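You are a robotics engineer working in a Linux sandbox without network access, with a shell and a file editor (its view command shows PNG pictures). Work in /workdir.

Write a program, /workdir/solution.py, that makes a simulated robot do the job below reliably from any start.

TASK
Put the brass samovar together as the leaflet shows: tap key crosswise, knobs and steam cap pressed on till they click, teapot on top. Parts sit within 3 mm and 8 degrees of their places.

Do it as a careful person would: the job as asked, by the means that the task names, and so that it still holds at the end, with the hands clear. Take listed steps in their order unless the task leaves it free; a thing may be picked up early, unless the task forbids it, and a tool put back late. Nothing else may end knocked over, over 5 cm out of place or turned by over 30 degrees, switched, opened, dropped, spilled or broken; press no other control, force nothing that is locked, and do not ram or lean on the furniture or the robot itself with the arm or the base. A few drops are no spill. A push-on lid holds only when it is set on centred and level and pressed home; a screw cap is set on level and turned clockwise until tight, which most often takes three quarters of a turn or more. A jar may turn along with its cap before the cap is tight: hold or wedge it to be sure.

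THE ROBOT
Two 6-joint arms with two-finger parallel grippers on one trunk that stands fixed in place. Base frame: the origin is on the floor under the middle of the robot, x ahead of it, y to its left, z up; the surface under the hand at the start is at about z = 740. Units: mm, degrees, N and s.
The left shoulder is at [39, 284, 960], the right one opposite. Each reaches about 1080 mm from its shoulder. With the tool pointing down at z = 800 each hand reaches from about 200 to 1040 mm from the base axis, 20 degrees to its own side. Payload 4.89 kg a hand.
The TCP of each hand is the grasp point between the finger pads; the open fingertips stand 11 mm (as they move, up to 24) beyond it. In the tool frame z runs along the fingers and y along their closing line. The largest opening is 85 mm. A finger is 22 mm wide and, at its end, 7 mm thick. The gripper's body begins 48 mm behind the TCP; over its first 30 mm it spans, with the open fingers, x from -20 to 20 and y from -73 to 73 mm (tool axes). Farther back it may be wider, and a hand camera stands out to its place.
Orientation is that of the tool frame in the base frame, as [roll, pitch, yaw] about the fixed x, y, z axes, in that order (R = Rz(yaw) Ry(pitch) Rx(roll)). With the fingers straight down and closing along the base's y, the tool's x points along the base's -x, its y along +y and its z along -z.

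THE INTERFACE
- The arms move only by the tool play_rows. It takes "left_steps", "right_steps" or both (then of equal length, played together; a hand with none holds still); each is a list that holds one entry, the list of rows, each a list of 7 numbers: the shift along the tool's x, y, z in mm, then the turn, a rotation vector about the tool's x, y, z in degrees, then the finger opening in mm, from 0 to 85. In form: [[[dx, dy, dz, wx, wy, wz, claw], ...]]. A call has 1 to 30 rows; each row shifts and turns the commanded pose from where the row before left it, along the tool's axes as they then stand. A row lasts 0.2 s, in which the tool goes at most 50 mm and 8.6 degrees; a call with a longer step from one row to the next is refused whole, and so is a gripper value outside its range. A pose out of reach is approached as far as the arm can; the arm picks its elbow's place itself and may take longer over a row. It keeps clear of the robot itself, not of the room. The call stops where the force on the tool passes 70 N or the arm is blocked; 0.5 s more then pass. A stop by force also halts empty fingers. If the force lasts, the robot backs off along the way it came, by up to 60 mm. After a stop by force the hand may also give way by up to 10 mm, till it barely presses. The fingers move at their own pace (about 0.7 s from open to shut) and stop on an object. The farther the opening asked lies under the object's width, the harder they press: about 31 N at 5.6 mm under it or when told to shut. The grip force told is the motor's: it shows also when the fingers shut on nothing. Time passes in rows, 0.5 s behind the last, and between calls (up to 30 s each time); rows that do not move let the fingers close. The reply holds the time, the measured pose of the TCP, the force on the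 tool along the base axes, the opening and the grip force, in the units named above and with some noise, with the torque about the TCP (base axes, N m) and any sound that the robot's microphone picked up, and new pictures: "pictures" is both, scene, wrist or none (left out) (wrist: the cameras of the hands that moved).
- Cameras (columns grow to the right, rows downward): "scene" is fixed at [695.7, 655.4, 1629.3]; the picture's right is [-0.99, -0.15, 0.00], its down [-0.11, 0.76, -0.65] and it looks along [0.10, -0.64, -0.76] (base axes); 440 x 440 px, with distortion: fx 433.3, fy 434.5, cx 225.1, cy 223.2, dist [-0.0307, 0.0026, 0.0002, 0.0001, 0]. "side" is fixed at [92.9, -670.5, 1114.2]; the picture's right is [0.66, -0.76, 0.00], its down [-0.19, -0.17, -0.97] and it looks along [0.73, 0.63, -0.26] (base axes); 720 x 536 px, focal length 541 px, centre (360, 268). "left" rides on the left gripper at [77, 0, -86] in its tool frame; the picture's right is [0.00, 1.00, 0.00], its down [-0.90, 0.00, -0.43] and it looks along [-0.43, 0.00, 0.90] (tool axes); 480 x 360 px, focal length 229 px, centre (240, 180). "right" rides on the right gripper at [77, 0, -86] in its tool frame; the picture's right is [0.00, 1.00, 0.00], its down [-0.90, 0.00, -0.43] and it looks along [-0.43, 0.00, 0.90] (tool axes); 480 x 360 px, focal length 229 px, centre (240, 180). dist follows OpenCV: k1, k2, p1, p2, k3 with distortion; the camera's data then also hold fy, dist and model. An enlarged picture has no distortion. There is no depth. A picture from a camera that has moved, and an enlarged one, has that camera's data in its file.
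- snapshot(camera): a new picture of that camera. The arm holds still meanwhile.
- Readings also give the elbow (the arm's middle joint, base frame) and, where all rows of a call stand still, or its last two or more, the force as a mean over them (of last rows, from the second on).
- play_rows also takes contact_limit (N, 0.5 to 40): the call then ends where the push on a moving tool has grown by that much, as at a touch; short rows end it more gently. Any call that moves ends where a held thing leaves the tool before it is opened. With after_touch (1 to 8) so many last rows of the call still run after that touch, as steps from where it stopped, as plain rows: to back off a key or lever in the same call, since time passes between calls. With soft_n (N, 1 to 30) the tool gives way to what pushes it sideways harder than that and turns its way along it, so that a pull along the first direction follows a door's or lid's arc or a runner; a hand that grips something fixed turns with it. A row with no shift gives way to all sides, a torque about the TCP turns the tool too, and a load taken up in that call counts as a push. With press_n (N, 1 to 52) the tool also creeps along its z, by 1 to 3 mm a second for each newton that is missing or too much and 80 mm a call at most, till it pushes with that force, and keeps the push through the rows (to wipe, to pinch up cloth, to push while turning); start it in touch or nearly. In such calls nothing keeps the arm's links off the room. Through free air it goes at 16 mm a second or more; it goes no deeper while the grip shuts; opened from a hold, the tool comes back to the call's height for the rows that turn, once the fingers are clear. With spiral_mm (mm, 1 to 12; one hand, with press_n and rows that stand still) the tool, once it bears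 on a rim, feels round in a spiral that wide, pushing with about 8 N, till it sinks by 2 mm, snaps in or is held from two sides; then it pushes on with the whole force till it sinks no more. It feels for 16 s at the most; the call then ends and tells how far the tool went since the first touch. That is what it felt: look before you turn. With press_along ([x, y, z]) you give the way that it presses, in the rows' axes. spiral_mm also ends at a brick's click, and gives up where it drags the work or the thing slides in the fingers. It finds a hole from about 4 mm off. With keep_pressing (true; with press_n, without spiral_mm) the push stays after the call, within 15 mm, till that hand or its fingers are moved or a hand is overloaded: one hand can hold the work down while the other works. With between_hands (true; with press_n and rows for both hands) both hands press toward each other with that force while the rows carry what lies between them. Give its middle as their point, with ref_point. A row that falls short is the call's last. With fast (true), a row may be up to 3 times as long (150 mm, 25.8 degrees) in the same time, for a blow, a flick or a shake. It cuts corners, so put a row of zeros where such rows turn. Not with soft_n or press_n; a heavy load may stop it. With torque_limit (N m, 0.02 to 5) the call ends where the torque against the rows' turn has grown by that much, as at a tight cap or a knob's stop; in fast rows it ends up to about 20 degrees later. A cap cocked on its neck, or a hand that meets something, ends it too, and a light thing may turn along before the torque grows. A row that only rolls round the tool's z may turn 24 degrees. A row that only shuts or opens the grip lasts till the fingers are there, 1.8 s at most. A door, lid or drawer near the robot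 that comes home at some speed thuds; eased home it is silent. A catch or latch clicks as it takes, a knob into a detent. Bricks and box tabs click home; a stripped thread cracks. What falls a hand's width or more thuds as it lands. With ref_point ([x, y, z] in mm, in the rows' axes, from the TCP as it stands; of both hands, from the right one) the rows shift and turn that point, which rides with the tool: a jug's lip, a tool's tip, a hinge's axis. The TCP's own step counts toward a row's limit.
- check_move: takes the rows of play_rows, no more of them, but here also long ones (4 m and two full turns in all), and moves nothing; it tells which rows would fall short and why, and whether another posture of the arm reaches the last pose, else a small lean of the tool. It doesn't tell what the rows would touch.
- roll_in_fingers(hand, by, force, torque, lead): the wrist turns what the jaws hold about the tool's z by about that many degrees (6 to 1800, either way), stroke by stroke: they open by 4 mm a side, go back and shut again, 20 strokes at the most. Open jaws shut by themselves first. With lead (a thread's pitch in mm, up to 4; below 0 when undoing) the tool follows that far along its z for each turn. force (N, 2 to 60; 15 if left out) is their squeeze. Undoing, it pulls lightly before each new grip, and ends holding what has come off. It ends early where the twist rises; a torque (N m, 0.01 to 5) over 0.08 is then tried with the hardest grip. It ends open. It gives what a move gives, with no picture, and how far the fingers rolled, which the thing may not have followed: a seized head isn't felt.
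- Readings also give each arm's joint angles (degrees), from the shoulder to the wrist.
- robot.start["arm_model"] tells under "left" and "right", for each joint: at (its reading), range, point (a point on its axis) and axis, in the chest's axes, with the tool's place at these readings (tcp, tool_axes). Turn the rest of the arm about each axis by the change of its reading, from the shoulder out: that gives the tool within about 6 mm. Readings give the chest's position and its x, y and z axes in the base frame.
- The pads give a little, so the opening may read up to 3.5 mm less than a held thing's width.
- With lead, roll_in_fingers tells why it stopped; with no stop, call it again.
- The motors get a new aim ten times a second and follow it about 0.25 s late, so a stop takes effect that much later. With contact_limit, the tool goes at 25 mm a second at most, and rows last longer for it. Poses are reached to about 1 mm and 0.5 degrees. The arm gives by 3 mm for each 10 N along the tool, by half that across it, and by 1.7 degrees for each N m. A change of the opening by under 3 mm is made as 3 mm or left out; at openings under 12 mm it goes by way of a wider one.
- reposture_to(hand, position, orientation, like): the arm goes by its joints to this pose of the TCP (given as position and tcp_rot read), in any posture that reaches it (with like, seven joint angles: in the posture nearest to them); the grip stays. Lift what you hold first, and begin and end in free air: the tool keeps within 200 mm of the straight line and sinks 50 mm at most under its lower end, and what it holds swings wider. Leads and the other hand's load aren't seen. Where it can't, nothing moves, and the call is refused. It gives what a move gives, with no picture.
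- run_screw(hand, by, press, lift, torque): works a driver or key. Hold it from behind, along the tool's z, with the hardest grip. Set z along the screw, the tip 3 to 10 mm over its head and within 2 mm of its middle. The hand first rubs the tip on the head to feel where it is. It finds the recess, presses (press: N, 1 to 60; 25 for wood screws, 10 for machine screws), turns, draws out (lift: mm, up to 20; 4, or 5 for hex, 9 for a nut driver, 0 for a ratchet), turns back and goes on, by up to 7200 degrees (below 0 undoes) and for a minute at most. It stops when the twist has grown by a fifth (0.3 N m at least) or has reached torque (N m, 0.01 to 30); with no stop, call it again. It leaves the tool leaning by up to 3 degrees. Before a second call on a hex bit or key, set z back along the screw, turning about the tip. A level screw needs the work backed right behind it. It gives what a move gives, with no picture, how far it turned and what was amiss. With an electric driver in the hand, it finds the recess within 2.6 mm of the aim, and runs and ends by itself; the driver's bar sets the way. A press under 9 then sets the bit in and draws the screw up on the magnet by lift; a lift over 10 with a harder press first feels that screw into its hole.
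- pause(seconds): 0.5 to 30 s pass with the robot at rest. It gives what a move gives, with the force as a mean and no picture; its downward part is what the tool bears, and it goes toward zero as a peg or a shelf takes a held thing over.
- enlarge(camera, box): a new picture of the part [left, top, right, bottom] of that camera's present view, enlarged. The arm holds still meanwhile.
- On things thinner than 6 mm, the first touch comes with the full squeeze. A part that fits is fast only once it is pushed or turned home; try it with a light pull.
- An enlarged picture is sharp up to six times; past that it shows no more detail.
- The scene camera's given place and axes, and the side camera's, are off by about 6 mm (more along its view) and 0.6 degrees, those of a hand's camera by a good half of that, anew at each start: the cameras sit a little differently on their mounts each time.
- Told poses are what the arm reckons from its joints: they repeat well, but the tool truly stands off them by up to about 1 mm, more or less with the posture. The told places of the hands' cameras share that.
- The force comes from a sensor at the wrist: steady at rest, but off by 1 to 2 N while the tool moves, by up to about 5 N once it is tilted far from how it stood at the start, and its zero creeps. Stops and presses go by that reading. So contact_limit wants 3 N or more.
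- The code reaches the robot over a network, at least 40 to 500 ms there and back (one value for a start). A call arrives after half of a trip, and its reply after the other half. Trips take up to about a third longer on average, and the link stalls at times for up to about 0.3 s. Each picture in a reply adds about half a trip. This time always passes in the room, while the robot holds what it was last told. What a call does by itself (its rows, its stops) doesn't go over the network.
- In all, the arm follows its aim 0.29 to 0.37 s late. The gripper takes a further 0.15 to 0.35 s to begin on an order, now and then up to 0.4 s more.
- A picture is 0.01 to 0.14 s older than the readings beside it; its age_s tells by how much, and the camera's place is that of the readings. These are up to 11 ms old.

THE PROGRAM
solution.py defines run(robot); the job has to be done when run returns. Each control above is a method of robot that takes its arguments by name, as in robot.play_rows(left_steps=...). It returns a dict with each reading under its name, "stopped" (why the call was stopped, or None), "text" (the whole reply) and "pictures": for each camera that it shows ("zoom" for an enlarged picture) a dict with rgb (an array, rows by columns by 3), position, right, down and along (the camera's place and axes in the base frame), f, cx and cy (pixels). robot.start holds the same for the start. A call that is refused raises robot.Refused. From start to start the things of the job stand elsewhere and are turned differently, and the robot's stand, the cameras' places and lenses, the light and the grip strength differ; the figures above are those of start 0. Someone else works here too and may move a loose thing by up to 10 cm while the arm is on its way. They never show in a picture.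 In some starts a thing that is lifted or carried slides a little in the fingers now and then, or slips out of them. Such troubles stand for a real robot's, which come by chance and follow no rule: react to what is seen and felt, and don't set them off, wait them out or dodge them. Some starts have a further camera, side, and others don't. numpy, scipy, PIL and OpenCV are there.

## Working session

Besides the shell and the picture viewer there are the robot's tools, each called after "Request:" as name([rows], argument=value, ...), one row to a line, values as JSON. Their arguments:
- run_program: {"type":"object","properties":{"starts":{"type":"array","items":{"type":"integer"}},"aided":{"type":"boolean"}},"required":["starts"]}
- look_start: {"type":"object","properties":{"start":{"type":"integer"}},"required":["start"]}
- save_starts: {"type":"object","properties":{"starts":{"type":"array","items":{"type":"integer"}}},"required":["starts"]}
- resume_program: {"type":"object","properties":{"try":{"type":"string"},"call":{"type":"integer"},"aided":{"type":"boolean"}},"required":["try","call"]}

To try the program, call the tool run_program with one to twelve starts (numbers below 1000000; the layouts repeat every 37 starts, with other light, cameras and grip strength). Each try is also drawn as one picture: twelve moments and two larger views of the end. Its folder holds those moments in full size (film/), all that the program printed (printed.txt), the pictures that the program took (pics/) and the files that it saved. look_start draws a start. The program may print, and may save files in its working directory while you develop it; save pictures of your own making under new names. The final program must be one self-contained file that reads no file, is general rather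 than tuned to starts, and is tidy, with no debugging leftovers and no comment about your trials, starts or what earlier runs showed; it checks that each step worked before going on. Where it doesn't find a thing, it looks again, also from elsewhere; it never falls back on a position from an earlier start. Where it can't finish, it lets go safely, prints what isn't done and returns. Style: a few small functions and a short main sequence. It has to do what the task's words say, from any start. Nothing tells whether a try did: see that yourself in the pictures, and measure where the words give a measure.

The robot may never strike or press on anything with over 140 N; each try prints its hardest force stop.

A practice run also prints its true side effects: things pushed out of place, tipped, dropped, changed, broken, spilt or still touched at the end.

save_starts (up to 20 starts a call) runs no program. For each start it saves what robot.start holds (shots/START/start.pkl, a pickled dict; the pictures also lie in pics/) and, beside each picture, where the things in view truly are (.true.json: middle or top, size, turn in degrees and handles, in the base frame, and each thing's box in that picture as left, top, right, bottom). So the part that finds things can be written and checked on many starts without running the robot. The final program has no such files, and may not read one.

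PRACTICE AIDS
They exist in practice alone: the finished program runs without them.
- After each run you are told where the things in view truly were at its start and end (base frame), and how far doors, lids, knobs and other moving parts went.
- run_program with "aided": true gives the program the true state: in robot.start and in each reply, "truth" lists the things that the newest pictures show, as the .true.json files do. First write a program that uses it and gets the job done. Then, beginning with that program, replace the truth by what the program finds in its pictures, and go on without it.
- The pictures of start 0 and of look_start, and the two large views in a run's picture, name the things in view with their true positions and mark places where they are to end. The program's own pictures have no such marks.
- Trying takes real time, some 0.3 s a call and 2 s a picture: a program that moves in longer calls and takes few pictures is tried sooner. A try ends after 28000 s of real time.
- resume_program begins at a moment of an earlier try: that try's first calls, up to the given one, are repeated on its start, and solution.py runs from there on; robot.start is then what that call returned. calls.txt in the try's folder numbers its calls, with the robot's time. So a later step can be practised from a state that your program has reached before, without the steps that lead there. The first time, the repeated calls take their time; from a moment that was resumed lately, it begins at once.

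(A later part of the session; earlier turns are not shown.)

```bash
sed -n 400,960p /workdir/solution.py
```

```text
    def contains(self, pixels, border=3):
        return np.all((pixels > border) & (pixels < np.array(self.rgb.shape[1::-1]) - border - 1), axis=-1)


def sample(image, pixels):
    return cv2.remap(image, pixels.astype(np.float32), None, cv2.INTER_LINEAR, borderMode=cv2.BORDER_REPLICATE)


class Probes:
    """Short lines across a model's edges, and where along each the picture shows an edge."""
    REACH = 48

    def __init__(self, view, solids, pose, others=()):
        self.scale = view.f / norm(pose[:3, 3] - view.eye)
        points, tangents = outline(solids, pose, view.eye, 5 / self.scale, [view.hand, *others])
        pixels = view.project(points)
        along = view.project(points + 0.01 * tangents) - pixels
        along /= norm(along, axis=1)[:, None] + 1e-12
        keep = view.contains(pixels)
        if keep.sum() < 20:
            raise OutOfSight("a part is out of sight")
        self.points, self.pixels, along = points[keep], pixels[keep], along[keep]
        self.view, self.across = view, along[:, ::-1] * (1, -1)
        self.steps = np.arange(-self.REACH, self.REACH + 1)
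        lines = self.pixels[:, None] + self.steps[:, None] * self.across[:, None]
        strips = [sample(view.smooth, lines + k * along[:, None]) for k in (-2, 0, 2)]
        slope = norm(np.gradient(np.mean(strips, 0), axis=1), axis=2)
        slope = np.maximum(slope - 0.5 * norm(strips[2] - strips[0], axis=2) / 4, 0)
        before, after = np.roll(slope, 1, 1), np.roll(slope, -1, 1)
        peak = (slope > before) & (slope >= after) & (np.abs(self.steps) < self.REACH)
        self.strength = peak * slope ** 2 / (slope ** 2 + 2.5 ** 2)
        self.offsets = self.steps + peak * 0.5 * (after - before) / np.maximum(2 * slope - before - after, 1e-6)

    def rates(self, frame):
        """Pixels across each edge for a small nudge of the model about this frame."""
        moved = [apply(frame @ nudge(0.01 * step) @ inv(frame), self.points) for step in np.eye(6)]
        return np.sum((self.view.project(np.array(moved)) - self.pixels) * self.across, 2).T / 0.01

    def support(self, expected, blur):
        """Edge strength summed over the probes, for each row of expected offsets."""
        wide = gaussian_filter1d(maximum_filter1d(self.strength, 2 * int(blur) + 1), blur)
        columns = np.clip(np.rint(expected).astype(int) + self.REACH, 0, 2 * self.REACH)
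        return wide[np.arange(len(wide)), columns].sum(-1)

    def match(self, expected, blur):
        """The offset of the edge near each expected one, and how sure it is."""
        weights = self.strength * np.exp(-0.5 * ((self.offsets - expected[:, None]) / blur) ** 2)
        total = weights.sum(1) + 1e-9
        return np.sum(weights * self.offsets, 1) / total, weights.max(1)


def descend(lines, rates, step, spread, blurs):
    """Pull the nudge toward the nearest edges; spread is how far each of its six parts may be off."""
    for blur in blurs:
        offsets, weights = lines.match(rates @ step, blur)
        pull = 0.1 * rates.T * weights
        step = np.linalg.solve(np.diag(1 / spread ** 2) + pull @ rates, pull @ offsets)
    return weights.mean(), step


def fit(view, solids, pose, spread, frame=None, others=()):
    """The pose near the given one whose edges suit the view best, and the share of edges found.

    spread tells how far the pose may be off along and about the axes of frame."""
    spread = np.maximum(spread, 1e-3)
    frame = shift(*pose[:3, 3]) if frame is None else frame
    lines = Probes(view, solids, pose, others)
    rates = lines.rates(frame)
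    tries = np.random.default_rng(0).normal(size=(2500, 6)) * spread
    starts = [np.zeros(6), *tries[np.argsort(-lines.support(tries @ rates.T, 2.0))[:6]]]
    _, step = max((descend(lines, rates, start, spread, (3, 3, 2, 2, 1.5, 1.5)) for start in starts), key=SCORE)
    pose = frame @ nudge(step) @ inv(frame) @ pose
    lines = Probes(view, solids, pose, others)
    support, step = descend(lines, lines.rates(frame), np.zeros(6), spread * 0.5, (2, 1.5, 1.5, 1.5))
    return frame @ nudge(step) @ inv(frame) @ pose, support


def locate(view, part, pose, spread, frame, others):
    """Fit the part near the pose, with wider and wider searches."""
    starts = [(width, pose, spread, frame) for width in (3, 6)]
    starts += [(2, rival, *part.leeway(rival)) for rival in part.rivals(pose)]
    found, best = fit(view, part.solids, pose, spread, frame, others)
    for width, start, spread, frame in starts:
        with suppress(OutOfSight):
            seen, support = fit(view, part.solids, start, spread * np.where(spread < 1, 1, width), frame, others)
            if support > best + 0.06:
                found, best = seen, support
    if best < 0.45:
        raise Trouble(f"the {part.name} is not where it should be")
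    return found


def true_turn(view, part, pose, others):
    """The pose, turned about its axis to where the part's small details show best; None if that is unclear."""
    def evidence(turned):
        with suppress(OutOfSight):
            lines = Probes(view, part.solids[1:], turned, [(part.solids[:1], turned), *others])
            return np.sum(lines.match(np.zeros(len(lines.points)), 1 + lines.scale)[1] - 0.4)
        return 0

    poses = [pose @ turn(yaw * Z) for yaw in range(0, 360, 4)]
    scores = [evidence(turned) for turned in poses]
    best = np.argmax(scores)
    return poses[best] if scores[best] > np.roll(scores, -best)[7:-6].max() + 6 else None


# ---------------------------------------------------------------- finding parts by their silhouettes

SURE, DOUBTFUL = 0.42, 0.25
LEANING = np.array([4, 4, 4, 8, 8, 4])


def chroma(rgb):
    logs = np.log(cv2.GaussianBlur(rgb.astype(np.float32), (0, 0), 0.9) + 8)
    return logs[..., 1:2] - logs[..., ::2]


def table_colour(rgb):
    colours = chroma(rgb)
    return np.median(colours[(colours[..., 0] > 0.08) & (colours[..., 1] < 0.45)], 0)


def square(size):
    return np.ones((size, size), np.uint8)


class Masks:
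    """Half-size masks of a view: what is not bare table, what the hand hides, and what tells nothing."""

    def __init__(self, view, green, leaflet):
        self.view = view
        off = (chroma(view.rgb) - green)[::2, ::2]
        light = view.smooth[::2, ::2, 0]
        dark = light < 0.45 * cv2.medianBlur(light.astype(np.uint8), 41)
        self.filled = (off[..., 0] < np.where(dark, -0.3, -0.5) * green[0]) | (np.abs(off[..., 1]) > 0.2)
        self.pixels = 2.0 * np.moveaxis(np.indices(light.shape)[::-1], 0, -1)
        hand = hidden([view.hand], view.at_height(self.pixels, TABLE).reshape(-1, 3), view.eye)
        self.hand = cv2.dilate(hand.reshape(light.shape).astype(np.uint8), square(5)) > 0
        bare = cv2.morphologyEx(np.uint8(~self.filled & ~self.hand), cv2.MORPH_OPEN, square(9))
        table = cv2.fillConvexPoly(bare, cv2.convexHull(cv2.findNonZero(bare)), 1) if bare.any() else bare
        cv2.fillConvexPoly(table, cv2.convexHull(np.int32(view.project(leaflet) / 2)), 0)
        self.blind = self.hand | (table == 0)

    def silhouette(self, part, pose):
        pixels = self.view.project(apply(pose, part.skin))
        columns, rows = np.rint(pixels[self.view.contains(pixels, 0)] / 2).astype(int).T
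        mask = np.zeros(self.filled.shape, np.uint8)
        mask[rows, columns] = 1
        return cv2.morphologyEx(mask, cv2.MORPH_CLOSE, square(5))

    def explained(self, parts):
        covered = sum((self.silhouette(part, part.pose) for part in parts), np.zeros(self.hand.shape, np.uint8))
        return cv2.dilate(covered, square(5)) > 0

    def blob(self, known, tried):
        """The place and radius of the most distinct blob on the table that nothing explains, or None."""
        ground = self.view.at_height(self.pixels, TABLE + 10)
        scale = norm(ground - self.view.eye, axis=2) * 2 / self.view.f
        seen = ~self.blind & ~self.explained(known)
        layers = np.float32(np.dstack([self.filled & seen, seen]))
        regions = cv2.connectedComponents(np.uint8(self.filled | self.blind))[1]
        joined = np.isin(regions, regions[self.blind])
        allowed = (np.abs(ground[..., 0] - 870) < 350) & (np.abs(ground[..., 1]) < 680)
        for point, radius in tried:
            allowed &= norm(ground - point, axis=2) > radius + 8
        best, found = 0.35, None
        for size in 2, 3, 5, 8, 12, 18, 27:
            inner, outer = (cv2.boxFilter(layers, -1, (2 * k + 1,) * 2, normalize=False, borderType=cv2.BORDER_CONSTANT)
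                            for k in (size, 2 * size))
            core, rim = (sums[..., 0] / np.maximum(sums[..., 1], 3 * size ** 2) for sums in (inner, outer - inner))
            contrast = (core - rim - 0.25 * joined) * (allowed & (np.abs(size * scale - 63) < 57))
            if contrast.max() > best:
                at = np.unravel_index(contrast.argmax(), contrast.shape)
                best, found = contrast[at], (ground[at], size * scale[at])
        return found

    def match(self, part, pose, evidence):
        """Slide the part's silhouette over the evidence. Returns the best contrast and the pose there."""
        inside = self.silhouette(part, pose)
        rim = cv2.dilate(inside, square(9)) - inside
        if self.view.contains(self.view.project(apply(pose, part.coarse))).mean() < 0.8 or inside.sum() < 150:
            return 0, pose
        kernel = (inside / inside.sum() - rim / max(rim.sum(), 1)).astype(np.float32)
        contrast = cv2.matchTemplate(np.pad(evidence, 36, constant_values=0.5), kernel, cv2.TM_CCORR)
        _, best, _, at = cv2.minMaxLoc(contrast)
        middle = part.middle(pose)
        moved = self.view.at_height(self.view.project(middle) + 2 * (np.array(at) - 36), middle[2])
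        return best, shift(*moved - middle) @ pose


def identify(masks, point, missing, known, fallen):
    """How well one of the missing parts explains what shows at the point, which one, and its pose.

    If so told, the part may have fallen over, or lean on something in any attitude."""
    view = masks.view
    evidence = np.where(masks.blind | masks.explained(known), 0.5, masks.filled).astype(np.float32)
    kinds = {id(part.solids): part for part in missing}.values()

    def best_of(attitudes, count, leaning=False):
        guesses, results = [], [(0, None, None)]
        for part, attitude, doubt in attitudes:
            poses = part.resting(*attitude, 15)
            place = view.at_height(view.project(point), part.middle(poses[0])[2])
            matches = [masks.match(part, shift(*place[:2]) @ pose, evidence) for pose in poses]
            guesses += [(*masks.match(part, pose, evidence), part, doubt) for _, pose in nlargest(3, matches, SCORE)]
        for contrast, pose, part, doubt in nlargest(count, guesses, SCORE):
            with suppress(Trouble):
                if contrast > 0.5:
                    usual, frame = part.leeway(pose)
                    seen, support = fit(view, part.solids, pose, LEANING if leaning else usual, frame, bodies(known))
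                    results.append((support * masks.match(part, seen, evidence)[0] - doubt, part, seen))
        return max(results, key=SCORE)

    found = best_of([(part, way, 0.05 * (way in part.falls)) for part in kinds
                     for way in [(0, 0), *part.lies, *part.falls * fallen]], 40 if fallen else 9)
    if fallen and 0.1 < found[0] < 0.55:
        any_way = [(part, (tilt, roll), 0.08) for part in kinds for tilt in range(10, 180, 16)
                   for roll in range(0, 360 // part.mates, 20)]
        found = max(found, best_of(any_way, 80, leaning=True), key=SCORE)
    return found


def bodies(parts):
    return [(part.solids, part.pose) for part in parts]


# ---------------------------------------------------------------- arms

HOVER = 55
DOWN = np.diag([-1.0, 1, -1, 1])
SIGN = {"left": 1, "right": -1}
MOUNTING = np.array([3, 3, 3, 0.35, 0.35, 0.35])


def aimed(azimuth, tilt, roll=0.0):
    """The tool pointing down, then tilted toward azimuth; with tilt > 0 its camera is underneath."""
    return turn(azimuth * Z) @ turn(-tilt * Y) @ turn(roll * Z) @ DOWN


def posture(side, poses):
    """For an array of tool poses: the joints, the degrees to spare, and balls that cover the arm."""
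    mirror = np.diag([1.0, SIGN[side], 1, 1])
    poses = mirror @ poses @ mirror
    shoulder = np.array([60, 420, 960])
    wrist = poses[..., :3, 3] - 242 * poses[..., :3, 2] - shoulder
    span = np.maximum(norm(wrist[..., :2], axis=-1), 135)
    pan = np.arctan2(wrist[..., 1], wrist[..., 0]) + np.arcsin(134 / span)
    ahead, aside = ring(1, 0, pan), ring(1, 0, pan + np.pi / 2)
    pitch = np.arctan2(-np.sum(ahead * poses[..., :3, 2], -1), -poses[..., 2, 2])
    sideways = [np.sum(aside * poses[..., :3, k], -1) for k in range(3)]
    out, up = np.sqrt(span ** 2 - 134 ** 2) - 100 * np.cos(pitch), wrist[..., 2] + 100 * np.sin(pitch)
    elbow = np.arccos(np.clip((out ** 2 + up ** 2 - 425 ** 2 - 392 ** 2) / (2 * 425 * 392), -1, 1))
    lift = np.arctan2(out, up) - np.arctan2(392 * np.sin(elbow), 425 + 392 * np.cos(elbow))
    joints = np.degrees(np.stack([-pan, lift, elbow, lift + elbow - pitch, np.arccos(-sideways[2].clip(-1, 1)),
                                  np.arctan2(-sideways[0], sideways[1])], -1))
    spare = np.minimum(joints - (-70, -60, 6, -40, 15, -173), (80, 105, 150, 260, 163, 173) - joints).min(-1)
    at_elbow = 425 * (ahead * np.sin(lift)[..., None] + Z * np.cos(lift)[..., None])
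    at_wrist = ahead * out[..., None] + Z * up[..., None]
    balls = [at_elbow + share * (at_wrist - at_elbow) for share in np.linspace(0, 1, 6)]
    balls += [at_wrist - 65 * aside, at_wrist - 134 * aside, wrist]
    return joints, spare, (np.stack(balls, -2) + shoulder) * (1, SIGN[side], 1)


def between(start, end, shares, wind):
    """Poses on the straight way from start to end; wind adds a whole turn about the vertical."""
    delta = end @ inv(start)
    quaternion = Rotation.from_matrix(delta[:3, :3]).as_quat(canonical=True)
    twist = np.degrees(2 * np.arctan2(quaternion[2], quaternion[3])) + wind
    lean = turn_of(turn(-twist * Z) @ delta)
    poses = np.array([turn(share * twist * Z) @ turn(share * lean) @ start for share in shares])
    poses[:, :3, 3] = start[:3, 3] + np.outer(shares, (end - start)[:3, 3])
    return poses


def paced(way, pace):
    """One pose for each row along a way of poses, with a gentle start and stop."""
    places, turns = np.array(way)[:, :3, 3], Rotation.from_matrix(np.array(way)[:, :3, :3])
    lengths, angles = norm(np.diff(places, axis=0), axis=1), np.degrees((turns[1:] * turns[:-1].inv()).magnitude())
    effort = np.append(0, np.cumsum(np.maximum(lengths / pace, angles / 7) + 1e-6))
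    speeds = np.ones(int(effort[-1] + 1.8))
    speeds[[0, -1]] = 0.6
    ticks = np.minimum(np.cumsum(speeds) / speeds.sum(), 1) * effort[-1]
    rows = np.array([shift(*(np.interp(tick, effort, axis) for axis in places.T)) for tick in ticks])
    rows[:, :3, :3] = Slerp(effort, turns)(ticks).as_matrix()
    return rows


class Arm:
    """One arm: what it reads, where it is told to be, and its camera."""

    def __init__(self, robot, side):
        self.robot, self.side, self.snapped = robot, side, False
        self.read(robot.start)
        self.aim, self.opening = self.pose, 85.0
        told = np.eye(4)
        told[:3] = np.transpose([robot.start["pictures"][side][key] for key in ("right", "down", "along", "position")])
        self.mount = inv(self.pose) @ told
        self.lens = {key: robot.start["pictures"][side][key] for key in ("f", "cx", "cy")}
        self.green = table_colour(robot.start["pictures"][side]["rgb"])
        self.home = shift(480, SIGN[side] * 450, 1120) @ DOWN

    @property
    def away(self):
        return norm(self.aim - self.home) > 5

    def ask(self, control, **arguments):
        try:
            return control(**arguments)
        except self.robot.Refused as refusal:
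            raise Trouble(f"the robot refused a call: {refusal}") from refusal

    def read(self, reply):
        reading = {key[len(self.side) + 1:]: value for key, value in reply.items() if key.startswith(self.side)}
        self.pose = shift(*reading["position"])
        self.pose[:3, :3] = Rotation.from_euler("xyz", reading["tcp_rot"], degrees=True).as_matrix()
        self.force = np.array(reading.get("mean force", reading["ft_force"]))
        self.gap = reading["finger_gap"]
        self.snapped |= any(sound in reply["text"] for sound in ("snap", "click"))

    def play(self, poses, **options):
        """Go through the poses, one row each. Returns why the arm stopped early, or None."""
        for first in range(0, len(poses), 30):
            way = np.array([self.aim, *poses[first:first + 30]])
            steps = inv(way[:-1]) @ way[1:]
            rows = [[*step[:3, 3].tolist(), *turn_of(step).tolist(), float(self.opening)] for step in steps]
            reply = self.ask(self.robot.play_rows, **{self.side + "_steps": [rows]}, **options)
            self.aim = way[-1]
            self.read(reply)
            if stopped := reply["stopped"]:
                self.aim = self.pose
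                if "left the tool" in stopped:
                    raise Trouble(f"the part slipped out of the {self.side} hand")
                return stopped
        return None

    def follow(self, path):
        """Go along a path through free air and come to rest at its end."""
        stopped = self.play([*path, path[-1], path[-1]])
        error = inv(self.aim) @ self.pose
        if norm(error[:3, 3]) > 2 or norm(turn_of(error)) > 1.2:
            self.aim = self.pose
        if stopped:
            raise Trouble(f"the {self.side} arm {stopped}")

    def straight(self, pose):
        self.follow(paced([self.aim, pose], 25))

    def lower(self, pose, pace):
        """Go down to the pose at this pace, and slowly at the end. Returns whether a touch ended it."""
        pose = pose @ inv(self.pose) @ self.aim
        near = shift(z=min(12, self.aim[2, 3] - pose[2, 3])) @ pose
        path = [*paced([self.aim, near], pace), *paced([near, pose], 0.9), pose, pose]
        return self.play(path, contact_limit=4) is not None

    def feel_down(self, rest, floor):
        """Push lightly down to the floor height, giving way sideways. rest is the force read in free air."""
        self.play([self.aim] * 3)
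        for _ in range(30):
            push = self.force - rest
            if push[2] > 9 or self.pose[2, 3] < floor:
                break
            self.play([shift(*0.12 * push[:2], -1.5) @ self.aim] * 4)
        self.ease(rest)

    def press(self, rest, floor):
        """Push down harder and harder, until something snaps, pushes sideways or gives way to the floor height."""
        start = self.pose
        for _ in range(25):
            push = self.force - rest
            if self.snapped or push[2] > 50 or norm(push[:2]) > 5 or self.pose[2, 3] < floor:
                break
            self.play([shift(*0.6 * (start - self.pose)[:2, 3], -2.2) @ self.aim] * 3)
        self.ease(rest)

    def ease(self, rest):
        """Take back most of a push."""
        if (self.force - rest)[2] > 3:
            self.play([shift(z=-0.8 * (self.aim - self.pose)[2, 3]) @ self.aim] * 3)

    def grip(self, opening):
        self.opening = opening
        self.play([self.aim] * 3)

    def let_go(self, opening):
        self.grip(opening)
        self.straight(shift(z=HOVER) @ self.aim)

    def snapshot(self):
        reply = self.ask(self.robot.snapshot, camera=self.side)
        return View(reply["pictures"][self.side], self.pose, self.mount, self.gap)

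    def zoom(self, points, margin):
        """An enlarged picture that shows the points with a margin (mm) round them."""
        local = apply(inv(self.pose @ self.mount), points)
        centre = np.array([self.lens["cx"], self.lens["cy"]])
        pixels = centre + self.lens["f"] * local[:, :2] / np.maximum(local[:, 2:], 30)
        need = np.ptp(pixels, axis=0) / 2 + self.lens["f"] * margin / max(local[:, 2].mean(), 30)
        half = centre * np.clip((need / centre).max(), 1 / 6, 1)
        middle = np.clip((pixels.min(0) + pixels.max(0)) / 2, half, 2 * centre - half)
        box = np.rint([*middle - half, *middle + half]).astype(int).tolist()
        reply = self.ask(self.robot.enlarge, camera=self.side, box=box)
        return View(reply["pictures"]["zoom"], self.pose, self.mount, self.gap)

    def calibrate(self):
        """Find how the camera truly sits on the hand, from a picture of the finger pads."""
        for opening in 50, 36, 64:
            self.grip(opening)
            faces = pad_faces(self.gap)
            view = self.zoom(apply(self.pose, skin(faces, 99)), 6)
            view.hand = [], self.pose
            starts = [self.pose @ shift(x, 0, z) for x in (-3, 3) for z in range(-8, 9, 4)]
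            pose, support = max((fit(view, faces, start, MOUNTING, view.camera) for start in starts), key=itemgetter(1))
            if support > 0.55:
                self.mount = inv(pose) @ view.camera
                return
        raise Trouble(f"the {self.side} camera does not show the finger pads clearly")


# ---------------------------------------------------------------- the room, grasps and paths

REGRASP = 4
LOW, HIGH = -3000, 100
UP, BACK = shift(z=HOVER), shift(z=-90)
BENDS = np.vstack([np.zeros(3), *(ring(size, 0, np.radians([180, 120, 240, 60, 300, 0])) for size in (70, 140, 230))])


class Room:
    """What is known of the table: the parts, how far its top goes and where the leaflet leans."""

    def __init__(self):
        self.parts = samovar()
        self.leaflet = np.array([[1500.0, 0, TABLE]])
        self.spots, self.inland = np.zeros((0, 3)), None

    def known(self, but=None):
        return [part for part in self.parts if part.pose is not None and part is not but]

    def missing(self):
        return [part for part in self.parts if part.pose is None]

    def neighbours(self, part):
        """The loose parts that lie close to this one, the nearest first."""
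        own = cKDTree(apply(part.pose, part.coarse))
        loose = [other for other in self.known(part) if other.base and not other.mounted]
        gaps = {other: own.query(apply(other.pose, other.coarse))[0].min() for other in loose}
        return [other for other in sorted(loose, key=gaps.get) if gaps[other] < 35]

    def sort_knobs(self):
        """The knobs are alike: let the one that lies farther left be the left one."""
        left, right = (part for part in self.known() + self.missing() if "knob" in part.name)
        if right.pose is not None and left.pose[1, 3] < right.pose[1, 3]:
            left.pose, right.pose = right.pose, left.pose

    def move_samovar(self, base, seen):
        """Take note of where one of the assembled parts was seen; the others go along with it."""
        slide = shift(*(seen - base.pose)[:2, 3])
        for part in self.known(base):
            if part.mounted or part is self.parts[0]:
                part.pose = slide @ part.pose
        base.pose = shift(z=base.pose[2, 3] - seen[2, 3]) @ seen

    def cloud(self, but=None, fine=False):
        """Points on everything that stands on the table."""
        skins = [apply(part.pose, part.skin if fine else part.coarse) for part in self.known(but)]
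        return np.vstack([self.leaflet, *skins])

    def chart(self, survey):
        """Map the table from the survey's masks. What covers its far side is taken as a leaning board."""
        grid = np.stack(np.meshgrid(np.arange(480, 1300, 5), np.arange(-800, 801, 5), TABLE), -1)[:, :, 0]
        bare, covered, under = np.zeros((3, *grid.shape[:2]), bool)
        for masks in survey:
            pixels, explained = masks.view.project(grid), masks.explained(self.known())
            for chart, mask in (bare, ~masks.filled), (covered, masks.filled & ~explained), (under, explained):
                chart |= masks.view.contains(pixels) & (sample(np.float32(mask & ~masks.hand), pixels / 2) > 0.9)
        board = covered & ~bare & (grid[..., 0] > 880) & (bare.sum(1, keepdims=True) > 40)
        board = cv2.morphologyEx(board.astype(np.uint8), cv2.MORPH_OPEN, square(9))
        for contour in cv2.findContours(board, cv2.RETR_EXTERNAL, cv2.CHAIN_APPROX_SIMPLE)[0]:
            cv2.fillConvexPoly(board, cv2.convexHull(contour), 1)
        heights = 11.0 * np.cumsum(board, 1)
        if board.any():
            self.leaflet = (grid + heights[..., None] * Z)[(board > 0) & (heights < 290)]
        top = cv2.morphologyEx(np.uint8(bare | under), cv2.MORPH_CLOSE, square(5))
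        self.inland = 5 * cv2.distanceTransform(top, cv2.DIST_L2, 3)
        self.spots = grid[::4, ::4][self.inland[::4, ::4] > 70]

    def danger(self, points):
        """How easily a part that fell at these points would go over the table's edge, from 0 to 1."""
        return np.exp(-sample(self.inland, (points[None, :, :2] - (480, -800)) / 5)[0] / 90)

    def free_spots(self, part):
        """Places where the part can be put down, well away from the stand: near its own, and some in easy reach."""
        radius = norm(part.box.half if part.lies else part.box.half[:2])
        room = cKDTree(self.cloud(part)[:, :2]).query(self.spots[:, :2])[0] - radius
        room = np.minimum(room, norm(self.spots[:, :2] - self.parts[0].pose[:2, 3], axis=1) - 140 - radius)
        appeal = 2 * np.minimum(room, 80) - 200 * self.danger(self.spots) - 1e4 * (room < 12)
        wishes = [part.middle(part.pose)[:2], *((x, y) for x in (700, 790) for y in (-280, -100, 100, 280))]
        picks = [np.argmax(appeal - norm(self.spots[:, :2] - wish, axis=1)) for wish in wishes]
        return np.array([self.spots[k] for k in dict.fromkeys(picks) if room[k] > 12]).reshape(-1, 3)


class Shape:
    """Boxes that ride on the tool."""

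    def __init__(self, boxes):
        corners = skin(boxes, 999)
        self.corners = corners[ConvexHull(corners).vertices]
        self.frames = np.float32(inv([box.frame for box in boxes])[:, :3])
        self.halves = np.float32([box.half for box in boxes])[..., None]

    def distance(self, tool, cloud, enough):
        """The least distance from the cloud to the boxes, up to enough."""
        local = inv(tool)[:3, :3] @ cloud.T + inv(tool)[:3, 3:]
        low, high = self.corners.min(0)[:, None] - enough, self.corners.max(0)[:, None] + enough
        near = np.float32(local[:, np.all((local > low) & (local < high), axis=0)])
        over = np.maximum(np.abs(self.frames[..., :3] @ near + self.frames[..., 3:]) - self.halves, 0)
        return np.sqrt(np.sum(over ** 2, 1).min(initial=enough ** 2))

    def clearance(self, tool, cloud, enough):
        """The least distance from the cloud, up to enough, on the way down to the tool's pose."""
        height, least = 0, enough
        while height < HOVER + 4 and least > 1:
            distance = self.distance(shift(z=height) @ tool, cloud, enough + 12)
            least = min(least, distance)
            height += distance - least + 4
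        return least

    def headroom(self, tools, balls):
        """For an array of tool poses: how far the boxes and the arm's balls stay above the table."""
        boxes = (tools[..., 2, :3] @ self.corners.T).min(-1) + tools[..., 2, 3]
        arm = (balls[..., 2] - 82 + 1.5 * np.maximum(490 - balls[..., 0], 0)).min(-1)
        return np.minimum(boxes, arm) - TABLE


def loaded(part, held, gap):
    """The hand's shape with a part in it, slab by slab."""
    slabs = np.array_split(part.skin[np.argsort(part.skin[:, 2])], 8)
    return Shape(gripper(gap) + [Block(slab.min(0), slab.max(0), held) for slab in slabs])


def routes(side, start, target, shape, cloud, rise):
    """Paths from start to target that the arm can follow without touching anything.

    They arch upward by rise; with a large negative one they keep as low as they can."""
    def room(tool):
        balls = posture(side, tool)[2]
        return min(shape.distance(tool, cloud, 30), cdist(balls, cloud[::5]).min() - 65, shape.headroom(tool, balls))

    def wanted(tool, margin, taper):
        """The room to keep: the margin, or less near a tight end."""
        return min(margin, *(spare + taper * norm((tool - end)[:2] * (100, 100, 100, 1)) for end, spare in ends))

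    def free_height(tool, margin, taper):
        while (lack := wanted(tool, margin, taper) - room(tool)) > 0 and tool[2, 3] < TABLE + 500:
            tool = shift(z=lack + 4) @ tool
        return tool[2, 3]

    ends, shares = [(tool, room(tool) - 2) for tool in (start, target)], np.linspace(0, 1, 25)
    for (margin, taper, arch), wind in itertools.product([(20, 9, rise), (10, 0.25, min(rise, 0))], (0, 360, -360)):
        for bend in BENDS:
            way = between(start, target, shares, wind)
```

```bash
sed -n 960,1497p /workdir/solution.py
```

```text
            way = between(start, target, shares, wind)
            way[:, :3, 3] += np.outer(4 * shares * (1 - shares), bend + arch * Z)
            way[:, 2, 3] = np.maximum(way[:, 2, 3], TABLE)
            if np.abs(np.diff(posture(side, way)[0][:, 5])).max() > 180:
                continue
            heights = [free_height(tool, margin, taper) for tool in way]
            way[:, 2, 3] = (heights - 1.5 * np.maximum(cdist(way[:, :2, 3], way[:, :2, 3]) - 20, 0)).max(1)
            path = np.vstack([paced(leg, 35 if rise > 0 else 22) for leg in ([start, way[0]], way, [way[-1], target])])
            joints, spare, _ = posture(side, np.array([start, *path]))
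            if spare[1:].min() > min(spare[0] - 1, 0) and np.abs(np.diff(joints, axis=0)).max() < 30 \
                    and all(room(tool) > wanted(tool, margin / 2, 0.1) for tool in path):
                yield path


class Grasps:
    """The tool's poses, in the part's frame, in which it can hold the part.

    The first index tells the way of holding; the second runs over the part's equal turns."""

    # Where the part meets the pads: how far behind their tips, and how far beside their middle.
    TOUCHES = [(12, 0), (8, 0), (5, 0), (3.5, 0), (6, 5), (6, -5),
               (3.5, 3.5), (3.5, -3.5), (3.5, 7), (3.5, -7), (2.8, 8), (2.8, -8)]

    def __init__(self, part):
        self.part = part
        self.shapes = [Shape(gripper(hold.width + 4)[:8] + gripper(opening_for(hold.width))) for hold in part.holds]
        ways, costs, self.holds = [], [], []
        for index, (low, high, width, turns, leans, frame) in enumerate(part.holds):
            heights, tip = {(low + high) / 2, max(high - 2.5, low)}, finger_tip(width)
            aims = [shift(z=z) @ aimed(yaw, lean) for z in heights for lean in leans for yaw in turns]
            tools = np.array([aim @ shift(x, 0, depth - tip) for aim in aims for depth, x in self.TOUCHES])
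            line = inv(tools) @ np.linspace((0, 0, low, 1), (0, 0, high, 1), 12).T
            inside = np.minimum(11 - np.abs(line[:, 0]), tip - line[:, 2])
            ways.append(frame @ tools)
            costs.append(10 / inside.max(1) + 1 / (inside > 1).mean(1) - 1 + 2 * index)
            self.holds += [index] * len(tools)
        self.costs = np.concatenate(costs)
        self.tools = np.array([turn(360 / part.mates * k * Z) for k in range(part.mates)]) @ np.vstack(ways)[:, None]

    @cache
    def fits(self, way):
        return self.shapes[self.holds[way]].distance(self.tools[way, 0], self.part.skin, 2) > 1.6


def opening_for(width):
    return min(max(width + 14, 24), 85)


class Access:
    """The cost, for each hand, of each grasp of a part at one pose. Collisions are checked on demand."""

    def __init__(self, grasps, pose, cloud, margin=9, toll=0):
        self.grasps, self.pose, self.cloud, self.margin, self.checked = grasps, pose, cloud, margin, set()
        upward = pose[2, :3] @ grasps.tools[..., :3, :3]
        ways, mates = np.nonzero((np.abs(upward[..., 1]) < 0.4) & (upward[..., 2] < 0.1))
        tools = pose @ grasps.tools[ways, mates]
        self.costs = np.full((2, *upward.shape[:2]), np.inf, np.float32)
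        for costs, side in zip(self.costs, SIGN):
            _, spare, balls = posture(side, tools)
            spare = np.minimum(spare, posture(side, shift(z=HOVER + 5) @ tools)[1])
            height = np.choose(np.take(grasps.holds, ways), [shape.headroom(tools, balls) for shape in grasps.shapes])
            strain = 20 / (np.maximum(spare, 0) + 3) + 3 / np.maximum(height, 1)
            strain += 15 * np.abs(tools[:, 2, 1]) + 4 * (1 + tools[:, 2, 2]) + toll
            costs[ways, mates] = np.where((spare > 2) & (height > 1.5), strain, np.inf)

    @cached_property
    def near(self):
        return self.cloud[norm(self.cloud - self.grasps.part.middle(self.pose), axis=1) < 330]

    def shun(self, tool, extra, hands=slice(None)):
        """Make the grasps dearer that turn the tool much like this one."""
        alike = np.einsum("ij,wmij->wm", (inv(self.pose) @ tool)[:3, :3], self.grasps.tools[..., :3, :3]) > 2.9
        self.costs[hands][..., alike] += extra

    def tool(self, hand, way):
        """The tool's pose for the cheapest turn of this grasp, or None if its check has made it dearer."""
        mate = self.costs[hand, way].argmin()
        tool, extra = self.pose @ self.grasps.tools[way, mate], np.zeros(2)
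        if (way, mate) not in self.checked:
            self.checked.add((way, mate))
            shape = self.grasps.shapes[self.grasps.holds[way]]
            own = apply(self.pose, self.grasps.part.skin)
            room = shape.clearance(tool, self.near, self.margin) * (shape.clearance(tool, own, 3) > 1.5)
            free = [room > 2.4 and cdist(posture(side, tool)[2], self.cloud[::25]).min() > 75 for side in SIGN]
            extra = np.where(free, 0.6 * (self.margin - room), np.inf)
            self.costs[:, way, mate] += extra
        return tool if extra[hand] < 0.2 else None


Move = namedtuple("Move", "cost hand way pick put end")


def shared_grasp(start, end):
    """The cheapest move with one grasp that suits both poses."""
    while np.isfinite((costs := start.grasps.costs + start.costs.min(-1) + end.costs.min(-1)).min()):
        hand, way = np.unravel_index(costs.argmin(), costs.shape)
        if not start.grasps.fits(way):
            start.grasps.costs[way] = np.inf
        elif (put := end.tool(hand, way)) is not None and (pick := start.tool(hand, way)) is not None:
            return Move(costs.min(), hand, way, pick, put, end)
    return Move(np.inf, *[None] * 5)


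def cheapest_chain(stops, ends, legs):
    """The cheapest series of stops from the first to one of the ends, as far as is known, and its cost."""
    costs = np.array([stop.costs.min(-1) + (stop.grasps.costs + REGRASP) / 2 for stop in stops]).reshape(len(stops), -1)
    done = np.array([stop in ends for stop in stops])
    to_go, chains = np.where(done, 0, np.inf), [[stop] for stop in stops]
    for _ in range(legs):
        arrive = costs + to_go[:, None]
        total = costs + arrive.min(0)
        following = arrive.argmin(0)[total.argmin(1)]
        chains = [[stop] + ([] if end else chains[k]) for stop, end, k in zip(stops, done, following)]
        to_go = np.where(done, 0, total.min(1))
    return chains[0], to_go[0]


def first_move(stops, ends, legs, cloud):
    """The first move of the cheapest chain that can be carried out, or None."""
    part, holds = stops[0].grasps.part, stops[0].grasps.holds
    while np.isfinite((found := cheapest_chain(stops, ends, legs))[1]):
        moves = [shared_grasp(*pair) for pair in itertools.pairwise(found[0])]
        if sum(move.cost + REGRASP for move in moves) < found[1] + 0.5:
            _, hand, way, pick, put, end = moves[0]
            shape = loaded(part, inv(put) @ end.pose, part.holds[holds[way]].width)
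            if next(routes(list(SIGN)[hand], UP @ pick, UP @ put, shape, cloud, LOW), None) is not None:
                return moves[0]
            end.shun(put, np.inf, hand)
    return None


def covered(points, cloud):
    """Whether some of the cloud hangs 9 to 35 mm over the points."""
    squash = np.array([1, 1, 1.5 / 13])
    return cKDTree(points * squash).query((cloud - 22 * Z) * squash, p=np.inf, distance_upper_bound=2)[0].min() < 1.5


def plan(room, part, seat):
    """The part's next move toward the seat; without a seat, to anywhere clear of the samovar.

    Returns the hand, the grasp, its width, and the part's pose after the move."""
    grasps, cloud, own = Grasps(part), room.cloud(part, fine=True), apply(part.pose, part.skin)
    if seat is not None and part.on_table(part.pose) and covered(own, cloud):
        raise NoWay(f"the {part.name} lies under something")
    start = Access(grasps, part.pose, cloud)
    for tool in part.misses:
        start.shun(tool, 4)
    ends = [] if seat is None else [Access(grasps, seat, cloud, 3.5)]
    move = ends and first_move([start, *ends], ends, 1, room.cloud(part))
    if not move or move.cost > 12:
        def rests(attitudes, count):
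            poses = [pose for attitude in attitudes for pose in part.resting(*attitude, 30)]
            return [Access(grasps, shift(*spot[:2]) @ pose, cloud, toll=toll)
                    for spot, toll in zip(spots[:count], tolls) for pose in poses]

        spots = room.free_spots(part)
        tolls = 3 * room.danger(spots) + norm((spots - part.middle(part.pose))[:, :2], axis=1) / 150
        usual = rests([(0, 0), *part.lies], len(spots))
        others = rests(part.falls, 3) if part.pose[2, 2] < 0.9 and not part.lies else []
        move = first_move([start, *ends, *usual, *others], ends or usual, 3, room.cloud(part))
    if not move:
        raise NoWay(f"no hand can bring the {part.name} to its place")
    grasp = inv(move.end.pose) @ move.put
    part.pose = move.pick @ inv(grasp)
    return list(SIGN)[move.hand], grasp, part.holds[grasps.holds[move.way]].width, move.end.pose


def loose_grasps(part):
    """Tool poses that get the fingers round the part anyhow, each with its opening and the space that it sweeps."""
    own = apply(part.pose, part.skin)
    aims = part.middle(part.pose), own[own[:, 2] > own[:, 2].max() - 5].mean(0) - 4 * Z
    for aim, tilt, azimuth in itertools.product(aims, (0, -25, -45, -55, -65), range(0, 360, 15)):
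        tool = shift(*aim) @ aimed(azimuth, tilt)
        local = apply(inv(tool), own)
        across = np.append(local[(np.abs(local[:, 0]) < 12) & (local[:, 2] < 8), 1], 0)
        opening, tip = opening_for(np.ptp(across)), finger_tip(min(np.ptp(across), 80))
        shape = Shape([Block(-box.half, box.half, shift(z=share * BACK[2, 3]) @ box.frame)
                       for box in gripper(opening) for share in np.linspace(0, 1, 4)])
        tool = tool @ shift(0, (across.min() + across.max()) / 2, 6 - tip)
        lowest = apply(tool @ shift(z=tip - finger_tip(opening)), shape.corners)[:, 2].min()
        tool = shift(z=max(TABLE + 3 - lowest, 0)) @ tool
        if apply(tool, tip * Z)[2] < own[:, 2].max() and shape.distance(tool, own, 3) > 2 \
                and all(norm(turn_of(inv(miss) @ tool)) > 20 for miss in part.misses):
            yield tool, opening, shape


def plan_pull(room, part):
    """A hand, its opening, and the tool's poses before and after a level stroke that draws the part into the open."""
    cloud, own, middle = room.cloud(part), apply(part.pose, part.coarse), part.middle(part.pose)
    things, shares = cKDTree(cloud), np.linspace(0, 1, 14)
    berth = min(things.query(own)[0].min(), 5) - 1.5
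    grasps = [(tool, gap, shape) for tool, gap, shape in loose_grasps(part) if shape.distance(tool, cloud, 4) > 3]
    strokes = np.vstack([ring(length, 3, np.radians(range(0, 360, 15))) for length in (70, 130)])
    ends = middle + strokes
    appeal = np.minimum(cKDTree(cloud[:, :2]).query(ends[:, :2])[0], 130) - 250 * room.danger(ends) - 0.3 * ends[:, 0]
    for stroke in strokes[np.argsort(-appeal)[:32]]:
        if min(things.query(own + share * stroke)[0].min() for share in shares) < berth:
            continue
        for (tool, opening, shape), side in itertools.product(grasps, SIGN):
            way = np.array([*(shift(*share * stroke) @ tool for share in shares), tool @ BACK])
            _, spare, balls = posture(side, way)
            if spare.min() > 6 and shape.headroom(way, balls).min() > 2 \
                    and cdist(np.vstack(balls), cloud[::5]).min() > 70 \
                    and all(shape.distance(pose, cloud, 4) > 3 for pose in way[:-1]):
                return side, opening, tool, way[-2]
    raise NoWay(f"no hand can get at the {part.name}")


def hemmed_in(room, part, urn):
    """Whether the part will be hard to get at once the urn is in its place."""
    if norm((part.middle(part.pose) - urn.place[:3, 3])[:2]) > 260:
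        return False
    crowded = Access(Grasps(part), part.pose, np.vstack([room.cloud(part, fine=True), apply(urn.place, urn.skin)]))
    free = Access(crowded.grasps, part.pose, room.cloud(part, fine=True))
    return shared_grasp(crowded, crowded).cost > shared_grasp(free, free).cost + 2.5


def fingertip_pose(room, part):
    """A hand, and its pose relative to the part's top, that sets the lowest edge of the shut fingertips on that top."""
    top, shape, cloud = shift(*part.top), Shape(gripper(0)), room.cloud(part, fine=True)
    sides = sorted(SIGN, key=lambda side: -SIGN[side] * part.top[1])
    for tilt, azimuth, side in itertools.product((20, 30, 12), sorted(range(-100, 101, 20), key=abs), sides):
        touch = aimed(azimuth, tilt) @ shift(-11, 0, -finger_tip(0))
        spare = posture(side, np.array([top @ touch, UP @ top @ touch]))[1]
        if spare.min() > 10 and shape.clearance(top @ touch, cloud, 6) > 4:
            return side, touch
    raise Trouble(f"no fingertip can get at the {part.name}")


# ---------------------------------------------------------------- the job

# Where the left hand looks from (x, y, z, azimuth, tilt); the right hand mirrors it.
SURVEY = [(650, 340, 1110, 0, 15), (650, 90, 1110, 0, 15)]
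LOOKOUTS = [(860, 240, 1060, 0, 15), (800, 330, 1060, -55, 10), (760, 60, 1060, 55, 10), (650, 240, 1000, 0, 0)]

# How far a pose may be off, along and about x, y and z.
IN_SEAT = np.array([1, 1, 0.5, 0, 0, 1])
IN_HAND = np.array([1, 0.5, 1, 1, 2, 0.7])


class Fitter:
    """Both arms and what they know of the room."""

    def __init__(self, robot):
        self.room = Room()
        self.arms = {side: Arm(robot, side) for side in SIGN}

    def go(self, arm, target, load=None):
        """Move the arm through free air, by way of its home if need be. A load is carried low over bare table."""
        shape = load or Shape(gripper(arm.gap) + gripper(arm.opening))

        def risk(path):
            return (shape.headroom(path, posture(arm.side, path)[2]) + 30) @ (self.room.danger(path[:, :3, 3]) + 0.1)

        def best(start, end):
            found = routes(arm.side, start, end, shape, self.room.cloud(), LOW if load else HIGH)
            return min(itertools.islice(found, 13), key=risk, default=None) if load else next(found, None)

        for stops in [arm.aim, target], [arm.aim, arm.home, target]:
            paths = [best(*pair) for pair in itertools.pairwise(stops)]
            if all(path is not None for path in paths):
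                return arm.follow(np.vstack(paths))
        raise Trouble(f"the {arm.side} arm finds no free path")

    def travel(self, arm, target):
        """Send the other arm home, then move this one."""
        for other in self.arms.values():
            if other is not arm and other.away:
                self.go(other, other.home)
        self.go(arm, target)

    def scan(self, arm, sightings):
        """Take a picture and look closely at whatever in it could be a missing part."""
        room, tried = self.room, []
        masks = Masks(arm.snapshot(), arm.green, room.leaflet)
        while room.missing() and len(tried) < 14 and (blob := masks.blob(room.known(), tried)):
            tried.append(blob)
            close = Masks(arm.zoom([blob[0]], 2 * blob[1] + 20), arm.green, room.leaflet)
            score, part, pose = identify(close, blob[0], room.missing(), room.known(), fallen=len(room.spots) > 0)
            sightings.append((score, part, pose))
            if score > SURE:
                with suppress(Trouble):
                    part.pose = pose if part.mates > 1 else self.examine(arm, part, pose, strict=True)
        return masks

    def scans(self):
        """Scan from place after place, beginning with the arm at work. In the end go by doubtful sightings, too."""
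        arms, sightings = sorted(self.arms.values(), key=lambda arm: not arm.away), []
        for stations, arm in itertools.product((SURVEY, LOOKOUTS), arms):
            for x, y, z, azimuth, tilt in stations:
                arm.opening = 85
                self.travel(arm, shift(x, SIGN[arm.side] * y, z) @ aimed(SIGN[arm.side] * azimuth, tilt))
                yield self.scan(arm, sightings)
        for score, part, pose in sorted(sightings, key=SCORE, reverse=True):
            if score > DOUBTFUL and part.pose is None:
                part.pose = pose

    def search(self, *parts):
        """Look until these parts are found."""
        scans = self.scans()
        for part in parts:
            while part.pose is None:
                if next(scans, None) is None and part.pose is None:
                    raise Trouble(f"the {part.name} is nowhere to be seen")

    def prepare(self):
        """Calibrate both cameras, find the parts and map the table."""
        for arm in self.arms.values():
            self.go(arm, arm.home)
            arm.calibrate()
        survey = []
        for masks in self.scans():
            survey.append(masks)
            if len(survey) >= 2 * len(SURVEY) and not self.room.missing():
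                break
        self.room.chart(survey)
        self.room.sort_knobs()

    def measure(self, arm, part, pose, spread, frame=None, others=()):
        """The part's pose in an enlarged picture of where it is expected."""
        view = arm.zoom(apply(pose, part.coarse), 8)
        return locate(view, part, pose, spread, frame, [*bodies(self.room.known(part)), *others])

    def examine(self, arm, part, pose, strict=False):
        """Measure a part that rests by itself. If strict, its turn has to be beyond doubt."""
        if part.mates > 1:
            return self.measure(arm, part, pose, *part.leeway(pose))
        view = arm.zoom(np.vstack([apply(pose @ turn(yaw * Z), part.coarse) for yaw in (0, 90, 180, 270)]), 8)
        others = bodies(self.room.known(part))
        pose = locate(view, part, pose, *part.leeway(pose), others)
        turned = true_turn(view, part, pose, others)
        if turned is None and strict:
            raise Trouble(f"the turn of the {part.name} does not show")
        return pose if turned is None else locate(view, part, turned, *part.leeway(turned), others)

    def pick(self, arm, part, grasp, width):
        """Go to the part, look at it again and shut the fingers on it. Returns its pose in the hand."""
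        arm.opening = opening_for(width)
        self.travel(arm, UP @ part.pose @ grasp)
        planned, part.pose = part.pose, None
        part.pose = self.examine(arm, part, planned)
        tool = part.pose @ grasp
        if (np.abs(tool - planned @ grasp)[:3] > (0.1, 0.1, 0.1, 12)).any() \
                or Shape(gripper(arm.gap)).clearance(tool, self.room.cloud(part, fine=True), 3) < 2:
            raise Trouble(f"the {part.name} has moved")
        arm.straight(UP @ tool)
        touched = arm.lower(tool, 5)
        held, part.pose = inv(arm.pose) @ part.pose, None
        if not touched:
            arm.grip(0)
        if touched or abs(arm.gap - width) > 3.5:
            part.misses.append(tool)
            arm.let_go(opening_for(width))
            raise Trouble(f"the fingers missed the {part.name}")
        return held

    def find_seat(self, arm, part, carried):
        """Measure the base that the carried part is bound for. Returns the part's place on it."""
        try:
            seen = self.measure(arm, part.base, part.base.pose, IN_SEAT, others=[(part.solids, carried)])
        except OutOfSight:
            return part.place
        except Trouble:
            if part.base.base is None:
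                part.base.pose = None
            raise
        self.room.move_samovar(part.base, seen)
        return seen @ part.seat

    def put(self, arm, part, held, goal):
        """Carry the held part to the goal on the table, or without a goal to its seat, and set it down."""
        entry, clicks = (part.entry, part.clicks) if goal is None else (0, False)
        above = shift(z=entry + 18)
        self.go(arm, above @ (part.place if goal is None else goal) @ inv(held), loaded(part, held, arm.gap))
        for slack in 2.5, 2.5, 5, 5:
            spread = IN_HAND + np.append(np.zeros(3), 2 * held[:3, 2] ** 2)
            carried = self.measure(arm, part, arm.pose @ held, spread, arm.pose @ shift(z=finger_tip(arm.gap) - 8))
            target = self.find_seat(arm, part, carried) if goal is None else goal
            held = inv(arm.pose) @ carried
            tool = target @ inv(held)
            arm.straight(shift(z=entry + 7) @ tool)
            rest, level, arm.snapped = arm.force, tool[2, 3] + 1.3 * clicks, False
            touched = arm.lower(shift(z=-8) @ tool, 1.6)
            if arm.pose[2, 3] > level + 1.5:
                arm.feel_down(rest, level + 0.5)
            if touched and arm.pose[2, 3] < level + slack and arm.gap > 2:
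                break
            arm.straight(above @ tool)
        else:
            raise Trouble(f"the {part.name} does not go down into its place")
        if clicks:
            arm.press(rest, level - 4)
        arm.let_go(opening_for(arm.gap))
        part.pose, part.mounted = target, clicks and arm.snapped

    def put_back(self, arm, part, held, origin):
        """After a failed move: if the part is still in the hand, set it down where it was taken from.

        If it has left the hand over its seat, look whether it has dropped in."""
        width = arm.gap
        arm.grip(0)
        with suppress(Trouble):
            if arm.gap > 2:
                self.go(arm, origin, loaded(part, held, arm.gap))
        with suppress(Trouble):
            if arm.gap > 2:
                arm.lower(shift(z=TABLE - arm.aim[2, 3]) @ arm.aim, 3)
        arm.let_go(opening_for(width))
        if part.base.pose is not None and norm((arm.pose @ held - part.place)[:2, 3]) < 50:
            part.pose = self.examine(arm, part, part.place)

    def press_home(self, part):
        """Press on the middle of the part's top with the edge of the shut fingertips until it clicks."""
        side, touch = fingertip_pose(self.room, part)
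        arm = self.arms[side]
        arm.opening, arm.snapped = 0, False
        self.travel(arm, UP @ shift(*part.top) @ touch)
        for offset in 0, -0.7, 0.7:
            part.pose = self.measure(arm, part, part.pose, IN_SEAT)
            tool = shift(*part.top + offset * X) @ touch
            arm.straight(shift(z=7) @ tool)
            rest = arm.force
            arm.lower(shift(z=-4) @ tool, 1.6)
            arm.press(rest, arm.pose[2, 3] - 3)
            arm.straight(UP @ tool)
            if arm.snapped:
                part.mounted = True
                return
        raise Trouble(f"the {part.name} does not click")

    def check(self, arm, part):
        """Look whether the part that has just been let go sits in its place, and see to its click."""
        seen = self.examine(arm, part, part.pose)
        error = inv(part.pose) @ seen
        if norm(error[:3, 3]) > 2.5 + part.clicks or norm(turn_of(error)) > 5:
            part.pose = seen
            raise Trouble(f"the {part.name} does not sit right")
        part.pose = shift(z=part.place[2, 3] + 1.3 * part.clicks - seen[2, 3]) @ seen @ turn(swing(Z, seen[2, :3]))
        if part.clicks:
            self.press_home(part)
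        else:
            part.mounted = True

    def move(self, part, seat):
        """Plan and make one move of the part: into the seat or on the way to it, or without a seat aside."""
        side, grasp, width, goal = plan(self.room, part, seat)
        arm = self.arms[side]
        held = self.pick(arm, part, grasp, width)
        origin = shift(z=20 if part.on_table(arm.pose @ held) else HOVER) @ arm.aim
        try:
            arm.straight(origin)
            self.put(arm, part, held, None if goal is seat else goal)
        except Trouble:
            part.misses.append(origin)
            self.put_back(arm, part, held, origin)
            raise
        if goal is seat and not part.mounted:
            self.check(arm, part)

    def pull(self, part):
        """Take a part that no proper grasp can reach anyhow, and draw it into the open."""
        side, opening, start, end = plan_pull(self.room, part)
        arm = self.arms[side]
        arm.opening = opening
        self.travel(arm, start @ BACK)
        part.pose = None
        part.misses.append(start)
        try:
            if not arm.play([*paced([arm.aim, start], 4), start], contact_limit=4):
                arm.grip(0)
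                arm.play(paced([start, shift(z=3) @ start, end], 5), contact_limit=8)
        finally:
            arm.grip(opening)
            arm.straight(arm.aim @ BACK)

    def free(self, part):
        """Get at a part that no proper grasp can reach: move a loose neighbour away, or else pull the part out."""
        for other in self.room.neighbours(part):
            try:
                return self.move(other, None)
            except NoWay:
                continue
            except Trouble:
                return self.search(other)
        return self.pull(part)

    def set_aside(self, part, urn):
        """Move the part to a free spot if the urn, once in its place, would be in the way of taking it."""
        for _ in range(3):
            with suppress(Trouble):
                self.search(part, urn.base)
                if hemmed_in(self.room, part, urn):
                    self.move(part, None)
                return

    def advance(self, part):
        """Bring the part a step nearer to its place."""
        toppled = part.name == "urn" and part.pose[2, 2] < 0.9
        try:
            self.move(part, None if toppled else part.place)
        except NoWay:
            self.free(part)

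    def mount(self, part):
        """Move the part, looking and planning anew after any trouble, until it sits in its place."""
        why = "it keeps ending up elsewhere"
        for _ in range(24):
            self.search(part, part.base)
            try:
                self.advance(part)
            except NoWay:
                raise
            except Trouble as trouble:
                why = trouble
            if part.mounted:
                return
        raise Trouble(f"gave up on the {part.name}: {why}")

    def withdraw(self):
        for arm in self.arms.values():
            with suppress(Trouble):
                self.go(arm, arm.home)


def run(robot):
    fitter = Fitter(robot)
    _, _, grate, urn, *later = fitter.room.parts
    try:
        fitter.prepare()
        fitter.mount(grate)
        for part in later:
            fitter.set_aside(part, urn)
        for part in urn, *later:
            fitter.mount(part)
    except Trouble as trouble:
        undone = ", ".join(part.name for part in (grate, urn, *later) if not part.mounted)
        print(f"Stopped, because {trouble}. Not in place: {undone}.")
    fitter.withdraw()
```

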